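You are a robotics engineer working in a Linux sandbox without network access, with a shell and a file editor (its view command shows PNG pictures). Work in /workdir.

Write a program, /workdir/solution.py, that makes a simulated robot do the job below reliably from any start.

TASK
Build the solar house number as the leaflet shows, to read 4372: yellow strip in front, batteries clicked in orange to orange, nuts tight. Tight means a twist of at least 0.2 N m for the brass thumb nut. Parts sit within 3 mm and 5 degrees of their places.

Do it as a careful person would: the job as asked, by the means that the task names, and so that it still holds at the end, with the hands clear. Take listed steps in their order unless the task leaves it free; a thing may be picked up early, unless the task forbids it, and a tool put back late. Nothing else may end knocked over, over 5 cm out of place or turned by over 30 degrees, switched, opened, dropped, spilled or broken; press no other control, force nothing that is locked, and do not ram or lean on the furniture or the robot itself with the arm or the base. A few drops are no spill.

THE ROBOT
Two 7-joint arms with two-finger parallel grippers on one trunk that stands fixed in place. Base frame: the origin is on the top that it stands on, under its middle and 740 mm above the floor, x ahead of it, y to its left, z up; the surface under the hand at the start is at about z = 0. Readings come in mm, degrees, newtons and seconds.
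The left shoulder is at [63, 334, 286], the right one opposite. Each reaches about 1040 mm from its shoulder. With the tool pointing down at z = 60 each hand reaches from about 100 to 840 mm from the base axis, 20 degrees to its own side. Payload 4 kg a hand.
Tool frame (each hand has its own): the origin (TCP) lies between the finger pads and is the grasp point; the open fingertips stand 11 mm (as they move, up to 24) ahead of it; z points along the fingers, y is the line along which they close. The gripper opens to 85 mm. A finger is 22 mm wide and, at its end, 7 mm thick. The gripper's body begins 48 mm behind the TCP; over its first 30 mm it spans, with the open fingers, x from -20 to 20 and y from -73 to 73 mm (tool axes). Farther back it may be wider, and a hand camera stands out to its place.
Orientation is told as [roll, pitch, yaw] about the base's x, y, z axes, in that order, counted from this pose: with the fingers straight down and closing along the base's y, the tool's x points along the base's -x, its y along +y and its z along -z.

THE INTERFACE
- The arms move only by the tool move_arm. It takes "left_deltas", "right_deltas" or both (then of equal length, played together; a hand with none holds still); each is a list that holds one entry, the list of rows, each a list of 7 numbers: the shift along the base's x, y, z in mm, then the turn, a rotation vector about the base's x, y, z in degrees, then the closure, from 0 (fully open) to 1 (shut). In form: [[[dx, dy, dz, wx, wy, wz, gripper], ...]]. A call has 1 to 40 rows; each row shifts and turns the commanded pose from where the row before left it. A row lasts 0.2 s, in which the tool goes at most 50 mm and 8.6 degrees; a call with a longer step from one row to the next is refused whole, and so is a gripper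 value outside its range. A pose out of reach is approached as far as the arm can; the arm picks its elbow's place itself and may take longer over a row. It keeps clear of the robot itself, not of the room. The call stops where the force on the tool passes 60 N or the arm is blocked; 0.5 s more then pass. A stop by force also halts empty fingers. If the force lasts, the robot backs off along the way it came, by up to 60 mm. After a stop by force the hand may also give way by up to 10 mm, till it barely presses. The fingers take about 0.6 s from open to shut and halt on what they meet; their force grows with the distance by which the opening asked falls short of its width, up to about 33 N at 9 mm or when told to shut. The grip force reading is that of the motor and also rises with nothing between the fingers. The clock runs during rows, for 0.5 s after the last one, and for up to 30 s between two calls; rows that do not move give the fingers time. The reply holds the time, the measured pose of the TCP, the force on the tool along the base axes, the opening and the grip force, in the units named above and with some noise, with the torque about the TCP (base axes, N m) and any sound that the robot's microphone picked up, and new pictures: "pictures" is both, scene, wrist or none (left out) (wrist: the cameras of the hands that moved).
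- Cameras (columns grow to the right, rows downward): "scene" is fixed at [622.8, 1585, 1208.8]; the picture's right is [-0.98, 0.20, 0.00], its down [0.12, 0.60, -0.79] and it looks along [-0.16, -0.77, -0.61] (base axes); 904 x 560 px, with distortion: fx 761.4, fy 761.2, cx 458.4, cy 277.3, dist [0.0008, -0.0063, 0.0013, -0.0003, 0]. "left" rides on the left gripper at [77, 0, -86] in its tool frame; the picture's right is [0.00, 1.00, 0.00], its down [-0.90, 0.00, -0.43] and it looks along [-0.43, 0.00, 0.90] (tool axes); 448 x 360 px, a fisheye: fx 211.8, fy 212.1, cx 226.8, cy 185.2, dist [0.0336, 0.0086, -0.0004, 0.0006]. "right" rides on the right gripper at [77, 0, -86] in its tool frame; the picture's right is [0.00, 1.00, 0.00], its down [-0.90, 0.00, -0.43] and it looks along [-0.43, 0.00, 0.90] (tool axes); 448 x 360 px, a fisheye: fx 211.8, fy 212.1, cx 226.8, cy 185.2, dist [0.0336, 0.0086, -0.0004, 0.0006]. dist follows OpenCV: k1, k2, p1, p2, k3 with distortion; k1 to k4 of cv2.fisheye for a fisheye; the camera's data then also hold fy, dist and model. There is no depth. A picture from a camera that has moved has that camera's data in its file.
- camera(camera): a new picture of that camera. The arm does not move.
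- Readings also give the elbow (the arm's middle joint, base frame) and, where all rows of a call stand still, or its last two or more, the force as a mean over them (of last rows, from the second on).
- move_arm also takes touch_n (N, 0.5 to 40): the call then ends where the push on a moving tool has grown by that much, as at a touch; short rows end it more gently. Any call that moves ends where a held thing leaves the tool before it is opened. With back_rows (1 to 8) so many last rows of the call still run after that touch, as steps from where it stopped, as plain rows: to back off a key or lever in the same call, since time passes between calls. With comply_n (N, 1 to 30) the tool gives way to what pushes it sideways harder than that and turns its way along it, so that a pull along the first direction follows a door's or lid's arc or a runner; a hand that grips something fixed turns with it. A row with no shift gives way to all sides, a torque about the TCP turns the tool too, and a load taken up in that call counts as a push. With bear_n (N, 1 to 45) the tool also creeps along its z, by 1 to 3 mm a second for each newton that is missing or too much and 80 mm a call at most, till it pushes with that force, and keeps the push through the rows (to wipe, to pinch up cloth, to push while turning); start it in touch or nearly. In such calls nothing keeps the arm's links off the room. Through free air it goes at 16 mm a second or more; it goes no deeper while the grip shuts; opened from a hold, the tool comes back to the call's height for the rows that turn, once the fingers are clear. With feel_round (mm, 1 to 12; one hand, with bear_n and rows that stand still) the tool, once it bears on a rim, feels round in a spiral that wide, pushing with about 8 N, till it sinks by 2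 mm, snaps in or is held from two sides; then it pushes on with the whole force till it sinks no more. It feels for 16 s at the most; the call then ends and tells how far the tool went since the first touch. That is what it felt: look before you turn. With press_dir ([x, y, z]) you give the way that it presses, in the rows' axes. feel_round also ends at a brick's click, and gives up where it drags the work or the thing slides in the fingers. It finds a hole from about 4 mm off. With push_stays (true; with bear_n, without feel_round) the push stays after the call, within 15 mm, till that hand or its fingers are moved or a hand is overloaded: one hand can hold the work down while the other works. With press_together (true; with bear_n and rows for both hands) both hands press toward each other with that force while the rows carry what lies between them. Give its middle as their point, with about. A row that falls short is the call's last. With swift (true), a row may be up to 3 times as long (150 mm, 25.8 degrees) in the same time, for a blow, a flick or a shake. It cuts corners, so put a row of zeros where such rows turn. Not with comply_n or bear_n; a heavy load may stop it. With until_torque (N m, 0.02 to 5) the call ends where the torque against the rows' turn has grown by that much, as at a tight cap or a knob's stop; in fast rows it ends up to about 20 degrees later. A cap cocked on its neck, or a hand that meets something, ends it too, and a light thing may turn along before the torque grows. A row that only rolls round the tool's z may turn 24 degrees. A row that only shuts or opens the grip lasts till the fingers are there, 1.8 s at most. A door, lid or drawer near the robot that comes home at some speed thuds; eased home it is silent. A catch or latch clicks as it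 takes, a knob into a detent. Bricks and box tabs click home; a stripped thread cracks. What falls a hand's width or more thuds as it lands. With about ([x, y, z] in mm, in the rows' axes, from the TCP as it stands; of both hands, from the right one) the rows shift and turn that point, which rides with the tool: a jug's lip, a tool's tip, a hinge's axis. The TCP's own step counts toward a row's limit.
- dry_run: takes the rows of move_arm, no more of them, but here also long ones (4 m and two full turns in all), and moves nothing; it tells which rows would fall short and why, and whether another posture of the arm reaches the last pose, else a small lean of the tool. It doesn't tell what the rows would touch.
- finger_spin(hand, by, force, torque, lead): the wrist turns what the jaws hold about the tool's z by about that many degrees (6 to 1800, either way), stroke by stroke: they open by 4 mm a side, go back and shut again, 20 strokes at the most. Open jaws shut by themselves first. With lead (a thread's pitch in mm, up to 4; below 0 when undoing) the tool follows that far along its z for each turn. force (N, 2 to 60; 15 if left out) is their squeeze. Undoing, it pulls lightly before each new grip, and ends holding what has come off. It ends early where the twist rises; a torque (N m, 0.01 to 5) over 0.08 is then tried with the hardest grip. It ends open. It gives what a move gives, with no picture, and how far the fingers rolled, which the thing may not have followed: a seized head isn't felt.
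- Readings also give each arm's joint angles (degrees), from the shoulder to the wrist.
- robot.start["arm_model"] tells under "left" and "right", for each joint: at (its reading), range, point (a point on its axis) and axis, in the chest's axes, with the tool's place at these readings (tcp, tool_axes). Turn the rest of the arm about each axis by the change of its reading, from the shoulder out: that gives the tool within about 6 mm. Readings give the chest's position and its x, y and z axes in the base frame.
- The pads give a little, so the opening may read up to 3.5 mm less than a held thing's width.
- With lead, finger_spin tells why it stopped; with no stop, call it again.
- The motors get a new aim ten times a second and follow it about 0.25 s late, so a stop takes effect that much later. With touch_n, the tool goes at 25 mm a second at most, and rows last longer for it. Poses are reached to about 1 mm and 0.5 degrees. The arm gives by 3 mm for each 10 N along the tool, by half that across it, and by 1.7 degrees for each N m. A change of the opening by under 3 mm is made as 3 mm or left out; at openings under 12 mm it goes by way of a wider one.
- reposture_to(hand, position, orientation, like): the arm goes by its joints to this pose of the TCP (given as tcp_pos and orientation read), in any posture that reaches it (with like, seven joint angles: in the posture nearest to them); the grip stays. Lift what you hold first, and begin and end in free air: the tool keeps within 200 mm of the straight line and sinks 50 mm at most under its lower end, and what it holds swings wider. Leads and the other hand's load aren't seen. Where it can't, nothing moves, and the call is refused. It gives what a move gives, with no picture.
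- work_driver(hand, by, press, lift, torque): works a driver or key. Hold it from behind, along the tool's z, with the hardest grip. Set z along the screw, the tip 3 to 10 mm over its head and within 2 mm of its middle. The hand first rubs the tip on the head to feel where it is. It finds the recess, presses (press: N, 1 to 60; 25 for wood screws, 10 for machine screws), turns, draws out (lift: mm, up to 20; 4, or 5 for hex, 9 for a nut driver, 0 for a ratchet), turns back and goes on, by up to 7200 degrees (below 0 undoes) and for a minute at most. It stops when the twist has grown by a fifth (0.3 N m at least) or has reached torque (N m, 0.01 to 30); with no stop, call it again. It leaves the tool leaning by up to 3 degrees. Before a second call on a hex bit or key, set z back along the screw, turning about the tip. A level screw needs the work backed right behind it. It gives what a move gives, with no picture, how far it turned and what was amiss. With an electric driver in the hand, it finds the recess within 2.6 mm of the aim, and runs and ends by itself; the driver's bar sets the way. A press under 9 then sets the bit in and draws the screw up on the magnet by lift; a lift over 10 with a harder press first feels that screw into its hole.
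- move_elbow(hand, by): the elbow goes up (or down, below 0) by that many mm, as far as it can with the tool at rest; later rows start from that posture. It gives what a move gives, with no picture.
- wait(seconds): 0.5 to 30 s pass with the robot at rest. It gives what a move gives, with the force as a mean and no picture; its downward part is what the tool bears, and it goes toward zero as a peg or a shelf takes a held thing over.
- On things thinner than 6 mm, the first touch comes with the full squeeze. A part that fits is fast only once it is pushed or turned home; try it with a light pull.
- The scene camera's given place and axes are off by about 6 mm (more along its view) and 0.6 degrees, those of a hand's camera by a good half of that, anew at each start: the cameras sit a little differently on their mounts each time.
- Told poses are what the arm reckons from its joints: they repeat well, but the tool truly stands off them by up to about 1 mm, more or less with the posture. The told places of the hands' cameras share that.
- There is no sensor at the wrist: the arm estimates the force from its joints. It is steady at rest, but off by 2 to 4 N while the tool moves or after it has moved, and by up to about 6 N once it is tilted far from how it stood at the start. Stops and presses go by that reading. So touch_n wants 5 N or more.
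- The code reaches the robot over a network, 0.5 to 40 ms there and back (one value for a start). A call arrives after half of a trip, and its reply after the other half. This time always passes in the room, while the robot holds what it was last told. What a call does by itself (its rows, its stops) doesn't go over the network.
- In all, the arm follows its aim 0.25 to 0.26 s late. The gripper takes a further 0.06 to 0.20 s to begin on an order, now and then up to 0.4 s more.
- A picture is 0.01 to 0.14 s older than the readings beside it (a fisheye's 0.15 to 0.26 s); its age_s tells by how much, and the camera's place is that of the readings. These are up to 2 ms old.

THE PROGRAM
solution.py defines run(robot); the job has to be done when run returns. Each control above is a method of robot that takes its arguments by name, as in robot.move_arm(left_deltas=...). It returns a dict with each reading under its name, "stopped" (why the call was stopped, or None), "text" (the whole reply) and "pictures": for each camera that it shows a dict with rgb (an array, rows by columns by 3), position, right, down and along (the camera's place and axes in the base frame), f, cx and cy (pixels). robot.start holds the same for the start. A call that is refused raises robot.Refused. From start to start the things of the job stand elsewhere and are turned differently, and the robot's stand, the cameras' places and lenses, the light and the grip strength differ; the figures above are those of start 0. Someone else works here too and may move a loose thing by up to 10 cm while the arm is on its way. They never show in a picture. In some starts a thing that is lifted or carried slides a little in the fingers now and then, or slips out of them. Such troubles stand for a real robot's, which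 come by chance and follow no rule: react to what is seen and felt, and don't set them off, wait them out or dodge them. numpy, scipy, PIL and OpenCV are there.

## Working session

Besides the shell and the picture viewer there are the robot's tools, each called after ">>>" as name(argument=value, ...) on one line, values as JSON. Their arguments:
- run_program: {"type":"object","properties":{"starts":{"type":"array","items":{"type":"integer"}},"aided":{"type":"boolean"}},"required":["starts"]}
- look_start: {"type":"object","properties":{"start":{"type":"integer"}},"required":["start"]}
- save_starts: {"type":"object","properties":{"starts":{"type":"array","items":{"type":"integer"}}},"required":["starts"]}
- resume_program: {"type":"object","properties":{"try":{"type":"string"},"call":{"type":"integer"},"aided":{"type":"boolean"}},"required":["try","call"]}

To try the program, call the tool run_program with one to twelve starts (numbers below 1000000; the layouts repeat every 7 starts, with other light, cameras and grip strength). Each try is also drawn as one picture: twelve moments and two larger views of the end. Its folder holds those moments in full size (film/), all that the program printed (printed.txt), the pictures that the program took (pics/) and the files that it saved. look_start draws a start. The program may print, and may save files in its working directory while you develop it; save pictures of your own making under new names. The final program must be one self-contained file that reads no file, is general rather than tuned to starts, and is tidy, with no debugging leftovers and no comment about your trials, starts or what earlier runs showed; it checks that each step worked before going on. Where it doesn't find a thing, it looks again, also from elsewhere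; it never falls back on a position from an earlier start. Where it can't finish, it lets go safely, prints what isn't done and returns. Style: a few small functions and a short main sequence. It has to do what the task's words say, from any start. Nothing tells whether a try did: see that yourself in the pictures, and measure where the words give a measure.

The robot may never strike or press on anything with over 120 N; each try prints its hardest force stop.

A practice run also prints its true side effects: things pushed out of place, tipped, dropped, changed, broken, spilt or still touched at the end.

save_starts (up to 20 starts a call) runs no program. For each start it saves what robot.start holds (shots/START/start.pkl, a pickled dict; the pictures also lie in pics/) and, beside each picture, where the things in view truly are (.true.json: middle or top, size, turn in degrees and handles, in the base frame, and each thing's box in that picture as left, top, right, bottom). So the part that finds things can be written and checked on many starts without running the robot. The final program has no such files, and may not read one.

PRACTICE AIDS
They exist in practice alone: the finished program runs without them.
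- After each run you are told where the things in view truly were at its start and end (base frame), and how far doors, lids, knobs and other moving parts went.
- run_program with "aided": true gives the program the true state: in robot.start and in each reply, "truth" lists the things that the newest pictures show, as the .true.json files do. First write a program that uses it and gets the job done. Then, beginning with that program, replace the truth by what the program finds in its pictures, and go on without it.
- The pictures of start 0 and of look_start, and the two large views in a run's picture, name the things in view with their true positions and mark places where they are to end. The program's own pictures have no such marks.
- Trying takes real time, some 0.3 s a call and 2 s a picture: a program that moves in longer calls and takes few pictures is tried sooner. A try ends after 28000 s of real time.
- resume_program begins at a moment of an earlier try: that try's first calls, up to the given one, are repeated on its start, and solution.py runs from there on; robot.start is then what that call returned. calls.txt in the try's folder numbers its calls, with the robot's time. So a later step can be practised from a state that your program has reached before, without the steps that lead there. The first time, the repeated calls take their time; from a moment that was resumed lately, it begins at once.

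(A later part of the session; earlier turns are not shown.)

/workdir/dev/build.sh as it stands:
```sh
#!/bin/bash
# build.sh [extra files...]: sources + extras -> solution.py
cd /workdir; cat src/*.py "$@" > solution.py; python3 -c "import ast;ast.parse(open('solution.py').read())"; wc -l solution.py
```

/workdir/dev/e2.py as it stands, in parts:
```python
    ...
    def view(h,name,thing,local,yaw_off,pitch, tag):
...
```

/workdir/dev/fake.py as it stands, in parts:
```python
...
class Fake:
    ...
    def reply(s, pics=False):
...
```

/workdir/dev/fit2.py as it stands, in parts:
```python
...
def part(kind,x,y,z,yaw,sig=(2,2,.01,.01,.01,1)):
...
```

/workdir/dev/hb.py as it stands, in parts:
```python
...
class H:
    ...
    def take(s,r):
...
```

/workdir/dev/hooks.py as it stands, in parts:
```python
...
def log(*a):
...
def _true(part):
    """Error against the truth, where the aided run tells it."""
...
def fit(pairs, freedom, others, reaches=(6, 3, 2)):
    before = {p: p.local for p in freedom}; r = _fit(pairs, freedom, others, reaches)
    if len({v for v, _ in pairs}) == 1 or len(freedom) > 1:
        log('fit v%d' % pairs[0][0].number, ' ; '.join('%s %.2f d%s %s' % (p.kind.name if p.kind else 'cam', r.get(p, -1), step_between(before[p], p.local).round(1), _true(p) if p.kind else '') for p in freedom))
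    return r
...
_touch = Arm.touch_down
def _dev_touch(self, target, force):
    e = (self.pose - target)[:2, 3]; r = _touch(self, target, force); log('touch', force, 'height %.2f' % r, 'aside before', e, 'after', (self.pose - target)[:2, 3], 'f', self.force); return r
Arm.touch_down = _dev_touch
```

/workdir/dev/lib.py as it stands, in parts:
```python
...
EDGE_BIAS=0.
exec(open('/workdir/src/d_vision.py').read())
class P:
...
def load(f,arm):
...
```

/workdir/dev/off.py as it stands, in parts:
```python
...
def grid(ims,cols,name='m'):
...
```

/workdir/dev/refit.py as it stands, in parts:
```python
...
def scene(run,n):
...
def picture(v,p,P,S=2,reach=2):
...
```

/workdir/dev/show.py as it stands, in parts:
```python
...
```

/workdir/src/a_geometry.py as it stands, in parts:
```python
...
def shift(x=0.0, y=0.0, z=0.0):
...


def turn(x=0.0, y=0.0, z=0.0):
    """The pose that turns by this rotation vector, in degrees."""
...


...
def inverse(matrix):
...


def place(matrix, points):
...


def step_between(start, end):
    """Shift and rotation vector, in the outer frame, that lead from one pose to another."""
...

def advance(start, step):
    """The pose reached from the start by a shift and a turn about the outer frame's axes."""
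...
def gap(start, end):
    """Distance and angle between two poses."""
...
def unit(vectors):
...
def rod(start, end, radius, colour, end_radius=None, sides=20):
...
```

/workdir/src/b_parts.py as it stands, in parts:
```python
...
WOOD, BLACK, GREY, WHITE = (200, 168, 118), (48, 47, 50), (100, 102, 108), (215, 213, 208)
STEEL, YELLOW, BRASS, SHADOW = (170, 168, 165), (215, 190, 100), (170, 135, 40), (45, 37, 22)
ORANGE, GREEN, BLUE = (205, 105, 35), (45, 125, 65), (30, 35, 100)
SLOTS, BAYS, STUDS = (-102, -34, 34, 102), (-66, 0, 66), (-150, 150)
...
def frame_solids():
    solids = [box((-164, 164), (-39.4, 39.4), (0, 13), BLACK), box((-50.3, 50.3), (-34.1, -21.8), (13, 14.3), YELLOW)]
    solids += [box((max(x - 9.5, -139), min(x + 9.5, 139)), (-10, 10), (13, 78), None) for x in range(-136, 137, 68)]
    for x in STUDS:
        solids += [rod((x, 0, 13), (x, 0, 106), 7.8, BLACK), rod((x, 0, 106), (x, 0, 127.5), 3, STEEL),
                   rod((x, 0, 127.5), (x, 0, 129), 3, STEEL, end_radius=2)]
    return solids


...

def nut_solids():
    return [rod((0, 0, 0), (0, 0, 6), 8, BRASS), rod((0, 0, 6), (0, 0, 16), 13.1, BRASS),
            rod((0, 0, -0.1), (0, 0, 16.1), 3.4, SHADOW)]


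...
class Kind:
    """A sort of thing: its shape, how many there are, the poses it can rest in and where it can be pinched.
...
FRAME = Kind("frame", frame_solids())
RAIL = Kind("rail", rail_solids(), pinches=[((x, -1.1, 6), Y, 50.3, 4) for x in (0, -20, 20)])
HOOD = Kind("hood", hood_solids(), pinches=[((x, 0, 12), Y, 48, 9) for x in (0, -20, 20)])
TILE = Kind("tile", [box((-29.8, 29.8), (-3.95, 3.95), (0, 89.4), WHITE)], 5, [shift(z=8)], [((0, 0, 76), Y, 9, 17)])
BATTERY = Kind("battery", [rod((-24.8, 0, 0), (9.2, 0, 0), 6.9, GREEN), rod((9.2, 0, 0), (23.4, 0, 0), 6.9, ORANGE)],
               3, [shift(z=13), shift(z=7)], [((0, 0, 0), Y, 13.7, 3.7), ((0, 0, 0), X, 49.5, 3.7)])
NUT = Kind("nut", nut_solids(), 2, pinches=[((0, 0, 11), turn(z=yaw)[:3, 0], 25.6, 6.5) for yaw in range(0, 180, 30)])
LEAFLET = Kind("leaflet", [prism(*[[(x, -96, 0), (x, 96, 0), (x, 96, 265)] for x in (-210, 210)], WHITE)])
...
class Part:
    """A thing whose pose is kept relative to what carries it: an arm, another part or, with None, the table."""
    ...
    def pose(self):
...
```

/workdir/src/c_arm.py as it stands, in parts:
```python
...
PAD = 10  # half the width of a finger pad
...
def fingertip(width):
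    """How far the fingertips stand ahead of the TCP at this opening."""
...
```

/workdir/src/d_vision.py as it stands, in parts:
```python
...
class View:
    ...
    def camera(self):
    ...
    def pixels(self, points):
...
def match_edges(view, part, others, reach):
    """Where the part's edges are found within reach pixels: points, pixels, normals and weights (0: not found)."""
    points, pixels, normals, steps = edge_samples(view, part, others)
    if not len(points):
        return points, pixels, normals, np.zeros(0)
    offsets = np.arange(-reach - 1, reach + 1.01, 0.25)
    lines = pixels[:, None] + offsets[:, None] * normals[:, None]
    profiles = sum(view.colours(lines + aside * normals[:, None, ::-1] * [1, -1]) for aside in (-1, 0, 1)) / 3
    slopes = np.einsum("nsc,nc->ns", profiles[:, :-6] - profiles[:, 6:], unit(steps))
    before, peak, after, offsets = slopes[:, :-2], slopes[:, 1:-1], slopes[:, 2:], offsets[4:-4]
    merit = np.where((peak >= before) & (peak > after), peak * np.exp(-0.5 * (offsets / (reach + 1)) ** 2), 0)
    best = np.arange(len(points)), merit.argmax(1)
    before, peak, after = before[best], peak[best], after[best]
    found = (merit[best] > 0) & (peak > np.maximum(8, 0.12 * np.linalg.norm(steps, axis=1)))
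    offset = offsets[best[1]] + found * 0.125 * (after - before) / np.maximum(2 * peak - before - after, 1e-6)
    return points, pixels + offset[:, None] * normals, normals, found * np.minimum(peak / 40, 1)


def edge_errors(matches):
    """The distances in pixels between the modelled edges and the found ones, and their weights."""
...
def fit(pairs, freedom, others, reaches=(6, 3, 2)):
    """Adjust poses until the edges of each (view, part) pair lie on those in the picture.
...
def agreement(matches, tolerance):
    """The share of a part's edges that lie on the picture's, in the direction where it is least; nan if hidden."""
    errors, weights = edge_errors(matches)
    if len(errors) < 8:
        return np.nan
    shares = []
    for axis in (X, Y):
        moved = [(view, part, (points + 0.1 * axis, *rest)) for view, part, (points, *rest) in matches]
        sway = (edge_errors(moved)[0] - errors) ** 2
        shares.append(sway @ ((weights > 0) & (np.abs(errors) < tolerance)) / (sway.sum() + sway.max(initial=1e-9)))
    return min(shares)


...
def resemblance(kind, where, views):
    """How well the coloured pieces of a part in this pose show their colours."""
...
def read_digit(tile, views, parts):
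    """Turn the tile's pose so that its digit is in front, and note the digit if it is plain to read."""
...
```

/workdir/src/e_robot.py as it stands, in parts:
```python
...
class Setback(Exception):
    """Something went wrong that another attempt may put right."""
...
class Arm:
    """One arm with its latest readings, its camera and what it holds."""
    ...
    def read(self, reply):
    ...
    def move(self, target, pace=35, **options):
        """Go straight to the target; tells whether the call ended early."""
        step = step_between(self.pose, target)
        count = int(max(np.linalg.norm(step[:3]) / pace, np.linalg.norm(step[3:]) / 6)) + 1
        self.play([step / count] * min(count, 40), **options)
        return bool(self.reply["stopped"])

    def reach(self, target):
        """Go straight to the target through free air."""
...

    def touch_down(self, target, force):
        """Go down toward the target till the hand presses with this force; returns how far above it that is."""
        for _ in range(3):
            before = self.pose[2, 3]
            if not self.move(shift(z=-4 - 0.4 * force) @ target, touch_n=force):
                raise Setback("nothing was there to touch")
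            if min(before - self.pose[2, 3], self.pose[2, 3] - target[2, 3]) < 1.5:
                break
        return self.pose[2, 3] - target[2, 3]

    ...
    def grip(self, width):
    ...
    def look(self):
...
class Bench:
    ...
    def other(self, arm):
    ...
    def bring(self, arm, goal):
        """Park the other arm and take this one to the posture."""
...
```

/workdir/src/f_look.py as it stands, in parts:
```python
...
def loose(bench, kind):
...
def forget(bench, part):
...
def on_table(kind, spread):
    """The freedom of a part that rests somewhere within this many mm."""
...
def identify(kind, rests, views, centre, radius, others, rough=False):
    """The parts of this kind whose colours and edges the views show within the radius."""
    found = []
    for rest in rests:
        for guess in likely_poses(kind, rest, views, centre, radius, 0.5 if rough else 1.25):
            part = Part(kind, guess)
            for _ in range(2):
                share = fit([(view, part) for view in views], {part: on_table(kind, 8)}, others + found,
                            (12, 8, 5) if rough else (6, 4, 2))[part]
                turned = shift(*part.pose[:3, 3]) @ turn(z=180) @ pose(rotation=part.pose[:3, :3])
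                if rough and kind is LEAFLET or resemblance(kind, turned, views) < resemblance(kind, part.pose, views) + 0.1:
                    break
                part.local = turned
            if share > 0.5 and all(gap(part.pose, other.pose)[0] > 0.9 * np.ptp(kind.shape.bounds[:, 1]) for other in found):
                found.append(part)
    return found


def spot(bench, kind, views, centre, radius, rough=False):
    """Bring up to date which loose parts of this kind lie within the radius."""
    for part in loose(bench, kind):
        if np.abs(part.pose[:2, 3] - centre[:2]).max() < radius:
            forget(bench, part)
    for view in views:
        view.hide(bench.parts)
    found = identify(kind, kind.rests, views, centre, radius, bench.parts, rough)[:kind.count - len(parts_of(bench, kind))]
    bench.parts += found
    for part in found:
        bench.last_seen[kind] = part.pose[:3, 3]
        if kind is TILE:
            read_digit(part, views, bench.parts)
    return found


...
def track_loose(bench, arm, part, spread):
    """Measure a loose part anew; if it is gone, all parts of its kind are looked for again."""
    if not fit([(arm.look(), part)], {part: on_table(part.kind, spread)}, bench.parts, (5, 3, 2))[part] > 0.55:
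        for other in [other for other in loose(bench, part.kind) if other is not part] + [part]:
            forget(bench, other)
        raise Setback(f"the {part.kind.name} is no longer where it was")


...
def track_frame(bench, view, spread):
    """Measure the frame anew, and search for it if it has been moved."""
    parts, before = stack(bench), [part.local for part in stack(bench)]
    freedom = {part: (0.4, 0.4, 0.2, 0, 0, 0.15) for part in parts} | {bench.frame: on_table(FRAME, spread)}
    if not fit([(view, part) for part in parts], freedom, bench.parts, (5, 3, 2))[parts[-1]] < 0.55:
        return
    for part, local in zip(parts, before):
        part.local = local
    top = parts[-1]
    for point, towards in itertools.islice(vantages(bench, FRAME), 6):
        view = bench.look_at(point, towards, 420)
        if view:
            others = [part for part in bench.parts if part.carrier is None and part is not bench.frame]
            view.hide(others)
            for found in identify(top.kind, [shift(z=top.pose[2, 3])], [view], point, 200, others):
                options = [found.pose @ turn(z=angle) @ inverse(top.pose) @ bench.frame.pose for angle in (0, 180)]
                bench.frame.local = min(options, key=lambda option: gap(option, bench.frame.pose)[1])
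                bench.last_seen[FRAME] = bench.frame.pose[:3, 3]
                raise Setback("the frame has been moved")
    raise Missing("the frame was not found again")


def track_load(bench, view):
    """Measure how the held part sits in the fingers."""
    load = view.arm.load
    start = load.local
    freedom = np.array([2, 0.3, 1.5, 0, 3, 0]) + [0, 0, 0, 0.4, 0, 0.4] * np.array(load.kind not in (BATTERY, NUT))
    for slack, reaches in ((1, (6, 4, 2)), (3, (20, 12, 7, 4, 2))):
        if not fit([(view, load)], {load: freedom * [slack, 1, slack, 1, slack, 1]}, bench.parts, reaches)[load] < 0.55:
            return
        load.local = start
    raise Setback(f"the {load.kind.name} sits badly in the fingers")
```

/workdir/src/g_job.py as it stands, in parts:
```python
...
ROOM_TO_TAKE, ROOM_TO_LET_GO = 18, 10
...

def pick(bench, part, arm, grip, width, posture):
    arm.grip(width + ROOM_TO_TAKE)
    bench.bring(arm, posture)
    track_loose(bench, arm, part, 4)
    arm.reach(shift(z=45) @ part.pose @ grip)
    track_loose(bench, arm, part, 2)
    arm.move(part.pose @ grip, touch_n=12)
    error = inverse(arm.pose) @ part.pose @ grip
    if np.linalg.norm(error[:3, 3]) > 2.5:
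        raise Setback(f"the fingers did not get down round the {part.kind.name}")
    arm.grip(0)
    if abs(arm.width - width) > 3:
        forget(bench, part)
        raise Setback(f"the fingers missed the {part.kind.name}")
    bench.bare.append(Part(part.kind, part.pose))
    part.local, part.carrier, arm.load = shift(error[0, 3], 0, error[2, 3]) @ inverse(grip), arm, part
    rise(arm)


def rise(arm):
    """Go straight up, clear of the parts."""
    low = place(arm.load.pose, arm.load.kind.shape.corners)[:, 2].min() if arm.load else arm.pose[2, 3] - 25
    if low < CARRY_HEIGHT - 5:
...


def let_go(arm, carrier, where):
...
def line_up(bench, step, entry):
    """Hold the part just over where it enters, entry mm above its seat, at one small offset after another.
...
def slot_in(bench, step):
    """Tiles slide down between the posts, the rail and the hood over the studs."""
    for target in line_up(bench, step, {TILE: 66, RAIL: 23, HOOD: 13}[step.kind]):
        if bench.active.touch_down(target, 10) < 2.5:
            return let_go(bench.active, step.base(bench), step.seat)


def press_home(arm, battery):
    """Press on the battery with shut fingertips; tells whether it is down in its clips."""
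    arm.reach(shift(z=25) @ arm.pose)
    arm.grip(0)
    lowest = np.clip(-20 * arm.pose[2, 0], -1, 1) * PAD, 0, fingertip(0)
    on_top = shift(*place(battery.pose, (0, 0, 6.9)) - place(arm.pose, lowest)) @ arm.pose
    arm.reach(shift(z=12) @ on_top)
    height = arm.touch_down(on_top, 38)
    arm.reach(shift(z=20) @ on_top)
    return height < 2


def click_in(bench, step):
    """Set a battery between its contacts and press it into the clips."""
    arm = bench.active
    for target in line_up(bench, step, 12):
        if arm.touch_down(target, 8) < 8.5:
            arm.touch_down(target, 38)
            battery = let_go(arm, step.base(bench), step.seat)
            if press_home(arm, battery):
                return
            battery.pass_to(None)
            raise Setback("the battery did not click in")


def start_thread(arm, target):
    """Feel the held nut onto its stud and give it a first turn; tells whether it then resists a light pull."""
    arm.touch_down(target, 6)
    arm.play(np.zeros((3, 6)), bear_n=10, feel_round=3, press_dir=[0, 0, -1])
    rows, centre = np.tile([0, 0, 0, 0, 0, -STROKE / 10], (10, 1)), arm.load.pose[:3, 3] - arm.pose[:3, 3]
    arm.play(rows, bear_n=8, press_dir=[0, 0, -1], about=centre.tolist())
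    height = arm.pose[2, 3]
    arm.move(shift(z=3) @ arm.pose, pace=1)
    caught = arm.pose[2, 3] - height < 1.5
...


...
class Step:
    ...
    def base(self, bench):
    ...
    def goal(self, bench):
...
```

View /workdir/v/m.png

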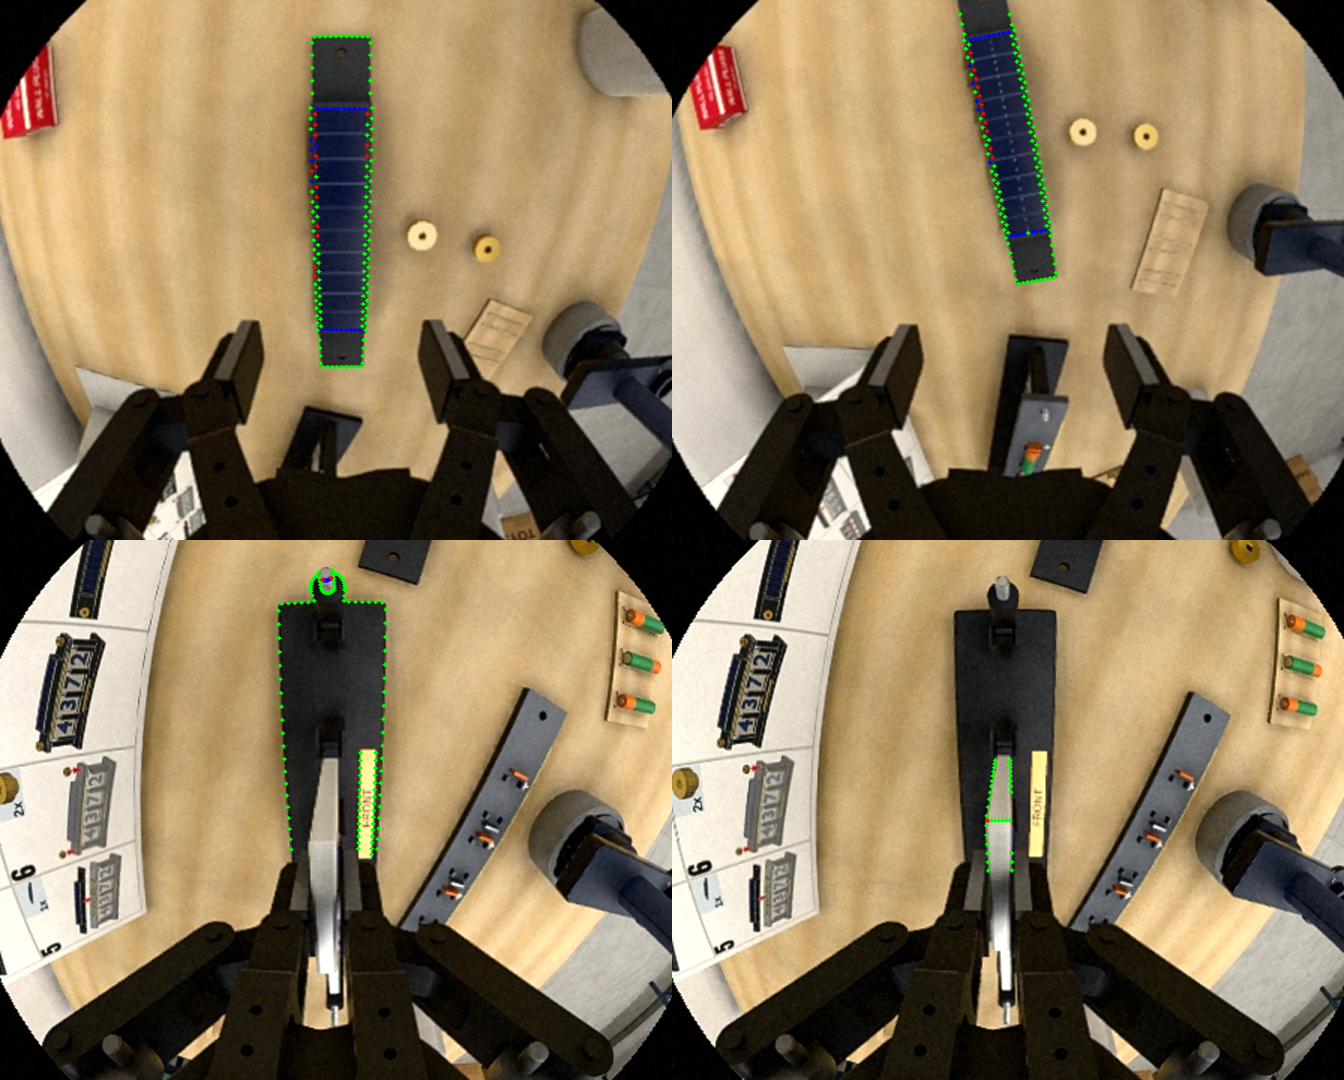

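```bash
cd /workdir; cat > dev/t_track.py <<'E'
"""Regression of the tracking fits over aided runs: agreement and error by category, and agreement when displaced."""
import sys; sys.path.insert(0,'/workdir/dev'); from refit import *
import collections
R=collections.defaultdict(list); rng=np.random.default_rng(0)
for run in sys.argv[1:]:
    for f in sorted(glob.glob(f'/workdir/runs/{run}/v*.pkl')):
        n=int(f[-7:-4]); d=pickle.load(open(f,'rb'))
        if len(d['state'])<8: continue
        v,P=scene(run,n); L=v.arm.load; fr=[p for p in P if p.kind is FRAME][0]
        if L:
            if np.abs(err(v,L)[:3]).max()>2.6: continue
            fre=np.array([2,.3,1.5,0,3,0])+[0,0,0,.4,0,.4]*np.array(L.kind not in (BATTERY,NUT))
            hi='hi' if place(L.pose,L.kind.shape.corners)[:,2].min()>165 else 'lo'
            a=fit([(v,L)],{L:fre},P,(6,4,2))[L]; R['load %s %s'%(L.kind.name,hi)].append([a,*err(v,L),n,int(run.split('t')[-1])])
            if L.kind in (RAIL,HOOD) and hi=='lo': continue
            st=[fr]+[p for p in P if p.carrier is fr and p.kind in (RAIL,HOOD)]; top=st[-1]
            fre={p:(.4,.4,.2,0,0,.15) for p in st}|{fr:on_table(FRAME,4)}
            a=fit([(v,p) for p in st],fre,P,(5,3,2))[top]; R['%s under %s %s'%(top.kind.name,L.kind.name,hi)].append([a,*err(v,top),n,int(run.split('t')[-1])])
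            for s in ((25,0),(0,15)):
                k=fr.local; fr.local=k@shift(*s); R['moved %s %s'%(top.kind.name,s)].append([fit([(v,p) for p in st],fre,P,(5,3,2))[top],0,0,0,0,n,0]); fr.local=k
        elif v.d['w']<80:
            c=[p for p in P if p.carrier is None and p.kind.pinches]; p=min(c,key=lambda p:np.linalg.norm((p.pose-v.tool)[:2,3]))
            if np.linalg.norm((p.pose-v.tool)[:2,3])>30 or np.abs(err(v,p)[:2]).max()>5: continue
            hi='hi' if (v.tool-p.pose)[2,3]>150 else 'lo'; k=p.local
            a=fit([(v,p)],{p:on_table(p.kind,4)},P,(5,3,2))[p]; R['loose %s %s'%(p.kind.name,hi)].append([a,*err(v,p),n,int(run.split('t')[-1])])
            for s in ((20,0),(0,15)):
                p.local=k@shift(*s); R['moved loose %s %s'%(p.kind.name,s)].append([fit([(v,p)],{p:on_table(p.kind,4)},P,(5,3,2))[p],0,0,0,0,n,0])
for k in sorted(R):
    A=np.array(R[k]); w=np.nan_to_num(A[:,0],nan=-1)
    if k.startswith('moved'): print('%-30s n%3d max %.2f (v%d) med %.2f nan %d'%(k,len(A),w.max(),A[w.argmax(),5],np.median(w),(w<0).sum()))
    else: print('%-26s n%3d min %.2f (s%d v%d) med %.2f mean'%(k,len(A),w.min(),A[w.argmin(),6],A[w.argmin(),5],np.median(w)),np.nanmean(A[:,1:5],0).round(1),'sd',np.nanstd(A[:,1:5],0).round(1))
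E
python3 - <<'E'
s=open('src/b_parts.py').read()
s=s.replace("(30, 35, 100)","(32, 38, 72)").replace("(-10, 10), (13, 78), None)","(-10, 10), (13, 78), BLACK)")
open('src/b_parts.py','w').write(s)
s=open('src/d_vision.py').read()
s=s.replace('''    slopes = np.einsum("nsc,nc->ns", profiles[:, :-6] - profiles[:, 6:], unit(steps))
''','''    hues = unit(steps - 0.8 * steps.mean(1, keepdims=True))
    slopes = np.einsum("nsc,nc->ns", profiles[:, :-6] - profiles[:, 6:], hues)
''').replace("np.maximum(8, 0.12 * np.linalg.norm(steps, axis=1))","np.maximum(8, 0.12 * (steps * hues).sum(1))")
s=s.replace('''    shares = []
    for axis in (X, Y):
        moved = [(view, part, (points + 0.1 * axis, *rest)) for view, part, (points, *rest) in matches]
        sway = (edge_errors(moved)[0] - errors) ** 2
        shares.append(sway @ ((weights > 0) & (np.abs(errors) < tolerance)) / (sway.sum() + sway.max(initial=1e-9)))
    return min(shares)
''','''    moved = [[(view, part, (points + 0.1 * axis, *rest)) for view, part, (points, *rest) in matches] for axis in (X, Y, Z)]
    sway = unit(np.transpose([edge_errors(shifted)[0] - errors for shifted in moved]))[:, :2] ** 2
    return min(((weights > 0) & (np.abs(errors) < tolerance)) @ sway / (sway.sum(0) + sway.max(0) + 1e-9))
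''')
open('src/d_vision.py','w').write(s)
E
time python3 dev/t_track.py 018_start2 018_start3 018_start5
```

```text
frame under rail hi        n  2 min 0.66 (s5 v35) med 0.74 mean [ 0.7  0.8 -0.5  0.2] sd [0.3 0.3 0.  0.3]
frame under tile hi        n 27 min 0.82 (s3 v18) med 0.95 mean [-0.  -0.1 -0.5  0.2] sd [0.5 0.3 0.  0.3]
frame under tile lo        n 20 min 0.67 (s2 v45) med 0.74 mean [ 0.  -0.1 -0.5  0.2] sd [0.5 0.3 0.  0.4]
load battery hi            n 14 min 0.74 (s3 v44) med 0.89 mean [ 1.2 -0.1 -0.7 -0. ] sd [0.4 0.4 0.6 0.3]
load battery lo            n 14 min 0.52 (s5 v40) med 0.58 mean [ 1.3 -0.  -0.8 -0. ] sd [0.8 0.3 0.9 0.3]
load rail hi               n  2 min 0.96 (s5 v35) med 0.98 mean [ 0.6  1.2 -0.7 -0.2] sd [0.  0.  0.2 0.2]
load rail lo               n  2 min 0.97 (s5 v36) med 0.98 mean [ 0.4  1.1 -0.4 -0.2] sd [0.1 0.3 0.3 0.2]
load tile hi               n 27 min 0.77 (s3 v17) med 0.88 mean [-0.3  0.5  1.2 -0.1] sd [0.8 0.3 0.5 0.4]
load tile lo               n 20 min 0.78 (s3 v16) med 0.88 mean [-0.3  0.4  1.4 -0.3] sd [0.8 0.3 0.5 0.4]
loose battery hi           n  4 min 0.79 (s5 v37) med 0.92 mean [ 0.1 -0.2  0.  -0. ] sd [0.4 0.7 0.  0.7]
loose battery lo           n  4 min 0.65 (s5 v56) med 0.73 mean [0.4 0.3 0.  0.5] sd [0.2 0.4 0.  1.3]
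loose hood hi              n  8 min 0.94 (s5 v69) med 0.94 mean [-0.2  0.5 -0.   0.1] sd [0.2 0.1 0.  0. ]
loose rail hi              n  2 min 0.97 (s3 v38) med 0.98 mean [ 0.2  1.5 -0.   0.1] sd [0.5 0.1 0.  0.4]
loose rail lo              n  2 min 0.97 (s5 v34) med 0.98 mean [ 0.2  1.4  0.  -0. ] sd [0.3 0.1 0.  0.3]
loose tile hi              n 12 min 0.85 (s2 v32) med 0.85 mean [ 0.   0.2 -0.  -0.1] sd [0.5 0.5 0.  0.4]
loose tile lo              n 11 min 0.79 (s5 v30) med 0.89 mean [-0.1  0.2 -0.   0.1] sd [0.4 0.3 0.  0.7]
moved frame (0, 15)            n 49 max 0.26 (v29) med 0.14 nan 0
moved frame (25, 0)            n 49 max 0.24 (v31) med 0.05 nan 0
moved loose battery (0, 15)    n  8 max 0.41 (v65) med 0.13 nan 0
moved loose battery (20, 0)    n  8 max 0.08 (v37) med 0.07 nan 0
moved loose hood (0, 15)       n  8 max 0.01 (v72) med 0.01 nan 0
moved loose hood (20, 0)       n  8 max 0.04 (v87) med 0.00 nan 0
moved loose rail (0, 15)       n  4 max 0.06 (v38) med 0.03 nan 0
moved loose rail (20, 0)       n  4 max 0.19 (v33) med 0.09 nan 0
moved loose tile (0, 15)       n 23 max 0.13 (v9) med 0.00 nan 0
moved loose tile (20, 0)       n 23 max 0.38 (v33) med 0.00 nan 0
moved rail (0, 15)             n 28 max 0.07 (v47) med 0.04 nan 0
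moved rail (25, 0)             n 28 max 0.12 (v45) med 0.03 nan 0
rail under battery hi      n 14 min 0.93 (s3 v44) med 0.97 mean [ 0.2  1.1 -0.6 -0.1] sd [0.4 0.2 0.2 0.3]
rail under battery lo      n 14 min 0.90 (s5 v40) med 0.97 mean [ 0.2  1.3 -0.6 -0.1] sd [0.4 0.1 0.1 0.3]
real	0m48.825s
user	1m26.458s
sys	0m7.784s
```

```bash
cd /workdir; python3 - <<'E'
s=open('src/f_look.py').read()
a=s.index('def track_load(')
s=s[:a]+'''def track_load(bench, view):
    """Measure how the held part sits in the fingers, and search for its pose if it has slid."""
    load = view.arm.load
    start, play = load.local, 0.4 * (load.kind not in (BATTERY, NUT))

    def attempt(guess, freedom, reaches):
        load.local = guess
        return np.nan_to_num(fit([(view, load)], {load: freedom}, bench.parts, reaches)[load]), load.local

    share, best = attempt(start, (0.7, 0.3, 0.3, play, 0.7, play), (3, 2, 2))
    if share < 0.72:
        down = -view.tool[2, :3]
        slid = max([attempt(advance(start, np.r_[fall * down, 0, tilt, 0]), (2, 0.3, 2, play, 4, play), (9, 5, 3, 2))
                    for fall in (0, 5, 10, 15) for tilt in (0, -8, 8, -16, 16, -26, 26)], key=lambda found: found[0])
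        share, best = slid if slid[0] > max(share + 0.15, 0.55) else (share, best)
    load.local = best if share > 0.35 else start
    if share <= 0.35:
        raise Setback(f"the {load.kind.name} sits badly in the fingers")
'''
s=s.replace("bench.parts, (5, 3, 2))[part] > 0.55:","bench.parts, (5, 3, 2))[part] > 0.5:").replace("[parts[-1]] < 0.55:","[parts[-1]] < 0.45:")
s=s.replace('''            if share > 0.5 and all(gap(part.pose, other.pose)[0] > 0.9 * np.ptp(kind.shape.bounds[:, 1]) for other in found):
''','''            apart = min(0.7 * np.ptp(kind.shape.bounds[:, 0]), 45)
            if share > 0.5 and all(gap(part.pose, other.pose)[0] > apart for other in others + found if other.kind is kind):
''')
s=s.replace('''        if np.abs(part.pose[:2, 3] - centre[:2]).max() < radius:
            forget(bench, part)
''','''        if np.abs(part.pose[:2, 3] - centre[:2]).max() < radius:
            if fit([(view, part) for view in views], {part: on_table(kind, 3)}, bench.parts)[part] < 0.5:
                forget(bench, part)
''')
s=s.replace('''    for part in found:
        bench.last_seen[kind] = part.pose[:3, 3]
        if kind is TILE:
            read_digit(part, views, bench.parts)
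    return found
''','''    for part in loose(bench, kind):
        bench.last_seen[kind] = part.pose[:3, 3]
        if kind is TILE and not part.digit:
            read_digit(part, views, bench.parts)
    return loose(bench, kind)
''')
open('src/f_look.py','w').write(s)

s=open('src/e_robot.py').read()
s=s.replace('''    def touch_down(self, target, force):''','''    def touch_down(self, target, force, pace=10):''')
s=s.replace('''shift(z=-4 - 0.4 * force) @ target, touch_n=force)''','''shift(z=-6 - 0.5 * force) @ target, pace, touch_n=force)''')
s=s.replace('''        count = int(max(np.linalg.norm(step[:3]) / pace, np.linalg.norm(step[3:]) / 6)) + 1
        self.play([step / count] * min(count, 40), **options)''','''        count = min(int(max(np.linalg.norm(step[:3]) / pace, np.linalg.norm(step[3:]) / 6)) + 1, 40)
        self.play([step / count] * count, **options)''')
open('src/e_robot.py','w').write(s)

s=open('src/g_job.py').read()
s=s.replace('''    for target in line_up(bench, step, {TILE: 66, RAIL: 23, HOOD: 13}[step.kind]):
        if bench.active.touch_down(target, 10) < 2.5:
''','''    entry = {TILE: 66, RAIL: 23, HOOD: 13}[step.kind]
    for target in line_up(bench, step, entry):
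        if bench.active.touch_down(target, 10) < entry / 6 + 1:
''')
a=s.index('def press_home('); b=s.index('def start_thread(')
s=s[:a]+'''def press_home(arm, battery):
    """Press on the battery with shut fingertips; returns how far it then stands above its seat."""
    arm.reach(shift(z=25) @ arm.pose)
    arm.grip(0)
    lowest = np.clip(-20 * arm.pose[2, 0], -1, 1) * PAD, 0, fingertip(0)
    on_top = shift(*place(battery.pose, (0, 0, 6.9)) - place(arm.pose, lowest)) @ arm.pose
    arm.reach(shift(z=14) @ on_top)
    height = arm.touch_down(on_top, 38, 3)
    arm.reach(shift(z=25) @ on_top)
    return height


def click_in(bench, step):
    """Lay a battery on the clips between its contacts and press it in; if it won't go, take it out again."""
    arm = bench.active
    for target in line_up(bench, step, 12):
        arm.move(shift(z=4) @ target, 2, touch_n=10)
        if arm.pose[2, 3] - target[2, 3] < 8.5:
            break
    battery = let_go(arm, step.base(bench), step.seat)
    height = press_home(arm, battery)
    rise(arm)
    if resemblance(BATTERY, shift(z=max(height, 0)) @ battery.pose, [arm.look()]) < 0.6:
        forget(bench, battery)
        raise Setback("the battery fell out of its bay")
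    if height > 2:
        arm.grip(BATTERY.pinches[0][2] + ROOM_TO_LET_GO)
        battery.local = shift(z=height - 2) @ step.seat
        take(bench, battery, inverse(step.goal(bench)) @ target, BATTERY.pinches[0][2])
        raise Setback("the battery did not click in")


'''+s[b:]
s=s.replace("arm.touch_down(target, 6)\n","arm.move(shift(z=4) @ target, 1, touch_n=6)\n")
a=s.index('def pick('); b=s.index('def rise(')
s=s[:a]+'''def take(bench, part, grip, width):
    """Go down round the part, shut the fingers on it and lift it."""
    arm = bench.active
    arm.move(part.pose @ grip, touch_n=12)
    error = inverse(arm.pose) @ part.pose @ grip
    if np.linalg.norm(error[:3, 3]) > 2.5:
        raise Setback(f"the fingers did not get down round the {part.kind.name}")
    arm.grip(0)
    if abs(arm.width - width) > 3:
        forget(bench, part)
        raise Setback(f"the fingers missed the {part.kind.name}")
    part.local, part.carrier, arm.load = shift(error[0, 3], 0, error[2, 3]) @ inverse(grip), arm, part
    rise(arm)


def pick(bench, part, arm, grip, width, posture):
    arm.grip(width + ROOM_TO_TAKE)
    bench.bring(arm, posture)
    track_loose(bench, arm, part, 4)
    arm.reach(shift(z=45) @ part.pose @ grip)
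    track_loose(bench, arm, part, 2)
    bench.bare.append(Part(part.kind, part.pose))
    take(bench, part, grip, width)


'''+s[b:]
open('src/g_job.py','w').write(s)
s=open('dev/hooks.py').read()
s=s.replace("def _dev_touch(self, target, force):","def _dev_touch(self, target, force, *a):").replace("_touch(self, target, force); log","_touch(self, target, force, *a); log")
s=s.replace("    if len({v for v, _ in pairs}) == 1 or len(freedom) > 1:","    if reaches != (9, 5, 3, 2) and (len({v for v, _ in pairs}) == 1 or len(freedom) > 1):")
s+='''_track_load = track_load
def track_load(bench, view):
    before = view.arm.load.local; _track_load(bench, view); d = step_between(before, view.arm.load.local)
    if np.abs(d).max() > 1.5: log('SLID', d.round(1), _true(view.arm.load))
_play = Arm.play
def _dev_play(self, steps, **options):
    _play(self, steps, **options)
    if self.load and self.load.kind is NUT and self.pose[2, 3] < 150: log('   nutmove', list(options), self.pose[:3, 3], 'q7 %.0f' % self.joints[6], 'f', self.force, self.reply[self.hand + '_ft_torque'])
Arm.play = _dev_play
'''
open('dev/hooks.py','w').write(s)
E
dev/build.sh dev/hooks.py; python3 - <<'E'
import sys,time; sys.path.insert(0,'dev'); from refit import *
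class B: pass
for run,n in (('018_start2',37),('018_start2',38),('018_start3',46),('018_start5',40),('018_start5',44),('018_start5',52),('018_start3',45)):
    v,P=scene(run,n); b=B(); b.parts=P; e=err(v,v.arm.load); l=v.arm.load.local; t=time.time()
    try: track_load(b,v)
    except Setback as s: print(s)
    print(run,n,e.round(1),'->',err(v,v.arm.load).round(1),step_between(l,v.arm.load.local).round(1),'%.1fs'%(time.time()-t))
E
```

```text
1420 solution.py
018_start2 37 [-0.2 -0.1  5.9 -0.2] -> [ 0.4 -0.1  1.3 -0.2] [ 0.7 -0.   4.6  0.1  0.1 -0.1] 0.8s
018_start2 38 [ 1.6  1.2 12.   0.3] -> [1.7 0.8 6.7 0.2] [-0.6  0.1  5.3  0.3 -0.8  0. ] 0.7s
018_start3 46 [ 0.6  0.4 -6.1 -0.3] -> [ 5.   0.4 -5.9 -0.3] [-4.3  0.  -1.  -0.  26.3 -0. ] 2.5s
018_start5 40 [ 1.1 -0.1 -0.5 -0.2] -> [ 1.1 -0.1 -0.5 -0.2] [-0.  0.  0. -0.  0. -0.] 2.2s
018_start5 44 [ 2.1 -0.3 -0.7  0.1] -> [ 2.2 -0.2 -0.8  0.1] [-0.1  0.1  0.1 -0.   0.3 -0. ] 2.0s
018_start5 52 [ 1.1  0.3  0.2 -0.1] -> [ 1.1  0.4  0.1 -0.1] [-0.   0.   0.1 -0.   0.2 -0. ] 2.6s
018_start3 45 [ 1.8 -0.1 -1.3  0.1] -> [ 2.  -0.1 -1.4  0.1] [-0.1 -0.   0.1 -0.   0.  -0. ] 0.1s
```

```bash
cd /workdir; python3 - <<'E'
import sys,time; sys.path.insert(0,'dev'); from refit import *
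class B: pass
ims=[]
for run,n in (('018_start2',35),('018_start2',38),('018_start3',45),('018_start3',46)):
    v,P=scene(run,n); b=B(); b.parts=P; L=v.arm.load; track_load(b,v)
    print(n,err(v,L).round(1),step_between(np.eye(4),turn(z=0)@v.tool@L.local).round(1),[ (t['centre'],t['tilt']) for t in v.d['truth'] if np.linalg.norm(t['centre']-v.tool[:3,3])<70], v.tool[:3,3])
    im=picture(v,L,P,4); ims.append(im[520:1120,760:1060])
grid(ims,4)
E
```

```text
35 [-0.   1.   1.   0.2] [260.9  15.3  94.   -0.1   0.  -71.8] [([260.0, 15.0, 138.0], 0)] [260.2  15.8 176.9]
38 [1.7 0.8 6.7 0.2] [260.1  16.   88.7   0.3   0.5 -71.8] [([259.0, 17.0, 127.0], 1)] [259.7  19.  177.2]
45 [ 2.  -0.1 -1.4  0.1] [300.9 360.  149.6   0.   -0.1 -88.9] [([301.0, 362.0, 151.0], 1)] [301.  359.1 172.5]
46 [ 5.   0.4 -5.9 -0.3] [300.4 355.  178.1  20.1  20.5 -87.6] [([300.0, 360.0, 184.0], 12)] [300.6 359.2 202.6]
```

View /workdir/v/m.png

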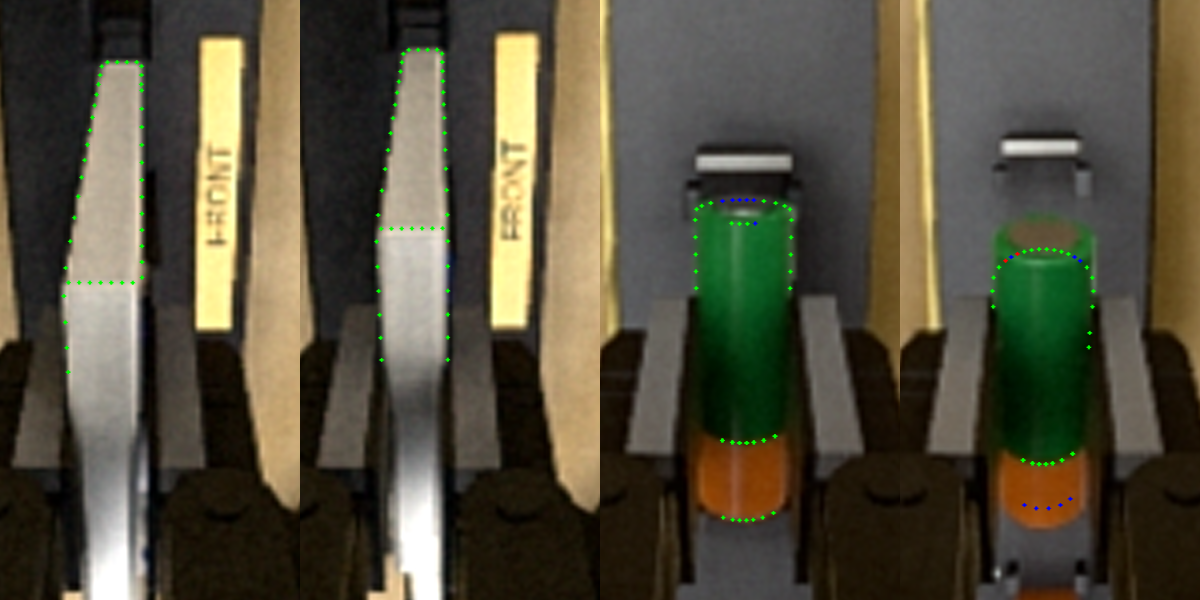

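```bash
cd /workdir; python3 dev/show.py 018_start5 4 5 38:195,100,70,110r 56:195,100,70,110r 57:195,160,70,110r 67:195,160,70,110r
```

```text
(no output)
```

View /workdir/v/m.png

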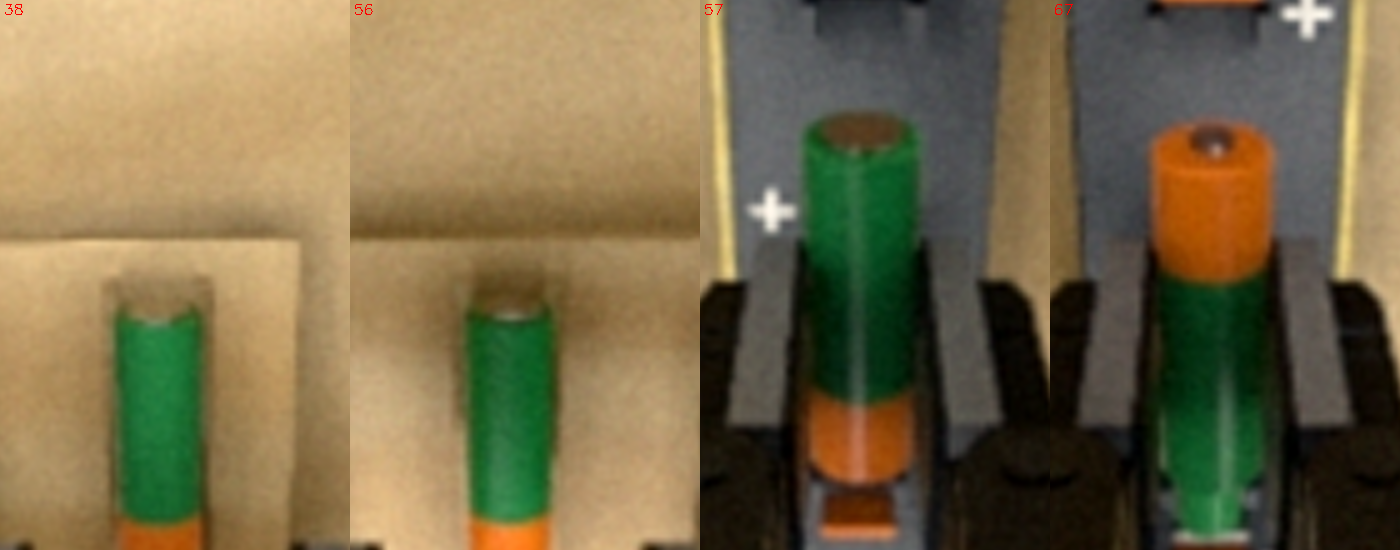

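```bash
cd /workdir; python3 - <<'E'
s=open('src/b_parts.py').read()
s=s.replace('''def nut_solids():''','''def battery_solids():
    return [rod((-24.5, 0, 0), (9.2, 0, 0), 6.9, GREEN), rod((9.2, 0, 0), (23.4, 0, 0), 6.9, ORANGE),
            rod((-24.9, 0, 0), (-24, 0, 0), 5.6, TIN), rod((23, 0, 0), (25, 0, 0), 2.6, TIN)]


def nut_solids():''')
a=s.index('BATTERY = Kind('); b=s.index('NUT = Kind(')
s=s[:a]+'''BATTERY = Kind("battery", battery_solids(), 3, [shift(z=13), shift(z=7)],
               [((0, 0, 0), Y, 13.7, 3.7), ((0, 0, 0), X, 49.5, 3.7)])
'''+s[b:]
s=s.replace("ORANGE, GREEN, BLUE = (205, 105, 35), (45, 125, 65), (32, 38, 72)","ORANGE, GREEN, BLUE, TIN = (205, 105, 35), (45, 125, 65), (32, 38, 72), (105, 88, 65)")
open('src/b_parts.py','w').write(s)
E
python3 dev/t_track.py 018_start3 018_start5 | grep batt; python3 - <<'E'
import sys,time; sys.path.insert(0,'dev'); from refit import *
class B: pass
for run,n in (('018_start3',46),('018_start3',47),('018_start5',40),('018_start5',44),('018_start5',52),('018_start5',67),('018_start5',68),('018_start3',45)):
    v,P=scene(run,n); b=B(); b.parts=P; e=err(v,v.arm.load); l=v.arm.load.local; t=time.time()
    try: track_load(b,v)
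    except Setback as s: print(s)
    print(run,n,e.round(1),'->',err(v,v.arm.load).round(1),step_between(l,v.arm.load.local).round(1),'%.1fs'%(time.time()-t))
E
```

```text
load battery hi            n 14 min 0.65 (s5 v45) med 0.68 mean [ 1.8 -0.1 -1.3 -0. ] sd [0.7 0.4 0.6 0.3]
load battery lo            n 14 min 0.67 (s5 v52) med 0.71 mean [ 2.1 -0.1 -1.5 -0. ] sd [0.8 0.2 0.7 0.3]
loose battery hi           n  4 min 0.87 (s3 v42) med 0.91 mean [ 0.1 -0.2  0.  -0.1] sd [0.5 0.7 0.  0.6]
loose battery lo           n  4 min 0.57 (s5 v66) med 0.70 mean [0.4 0.3 0.  0.5] sd [0.2 0.4 0.  1.2]
moved loose battery (0, 15)    n  8 max 0.35 (v55) med 0.12 nan 0
moved loose battery (20, 0)    n  8 max 0.09 (v55) med 0.06 nan 0
rail under battery hi      n 14 min 0.93 (s3 v44) med 0.97 mean [ 0.2  1.1 -0.6 -0.1] sd [0.3 0.2 0.2 0.3]
rail under battery lo      n 14 min 0.90 (s5 v40) med 0.97 mean [ 0.2  1.3 -0.6 -0.1] sd [0.4 0.1 0.1 0.3]
018_start3 46 [ 0.6  0.4 -6.1 -0.3] -> [ 3.7  0.4 -5.6 -0.3] [-3.   0.  -1.1 -0.   7.2 -0. ] 3.9s
018_start3 47 [ 0.6  0.4 -6.1 -0.3] -> [ 3.7  0.4 -5.6 -0.3] [-3.   0.1 -1.  -0.   7.  -0. ] 4.2s
018_start5 40 [ 1.1 -0.1 -0.5 -0.2] -> [ 1.2 -0.1 -0.5 -0.2] [-0.1 -0.1  0.1 -0.   0.3 -0. ] 0.1s
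018_start5 44 [ 2.1 -0.3 -0.7  0.1] -> [ 5.4 -0.3 -4.7  0.1] [-3.3  0.   4.   0.  -2.4  0. ] 3.2s
018_start5 52 [ 1.1  0.3  0.2 -0.1] -> [ 1.2  0.3  0.1 -0.1] [-0.1 -0.1  0.1 -0.   0.4 -0. ] 2.9s
018_start5 67 [ 0.3 -0.6 -0.2  0.4] -> [-0.  -0.7 -0.3  0.4] [-0.3  0.   0.1 -0.  -0.4 -0. ] 0.1s
018_start5 68 [-0.5  0.   0.3  0.5] -> [-0.5  0.1  0.2  0.5] [ 0.  -0.   0.1  0.   0.6  0. ] 0.1s
018_start3 45 [ 1.8 -0.1 -1.3  0.1] -> [ 1.9 -0.1 -1.4  0.1] [-0.1  0.   0.1 -0.   0.1 -0. ] 3.1s
```

```bash
cd /workdir; python3 - <<'E'
import sys,time; sys.path.insert(0,'dev'); from refit import *
ims=[]
for run,n in (('018_start5',39),('018_start5',57),('018_start5',67),('018_start3',44)):
    v,P=scene(run,n); L=v.arm.load; print(n,err(v,L).round(1),L.local[:3,3], 'cam',v.arm.camera.local[:3,3])
    c=v.pixels(L.pose[:3,3]); im=picture(v,L,P,7); x,y=int(c[0]*7),int(c[1]*7); ims.append(im[y-400:y+260,x-150:x+150])
grid(ims,4)
E
```

```text
39 [ 0.3 -0.  -0.2 -0.2] [ 0.17  0.   20.6 ] cam [ 77.31  -0.59 -88.47]
57 [ 0.2 -0.2 -0.5  0. ] [ 0.12  0.   21.2 ] cam [ 77.31  -0.59 -88.47]
67 [ 0.3 -0.6 -0.2  0.4] [ 0.24  0.   20.6 ] cam [ 77.31  -0.59 -88.47]
44 [ 0.5  0.6 -0.2  0.6] [-2.33  0.   21.62] cam [ 72.1   -0.46 -83.91]
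```

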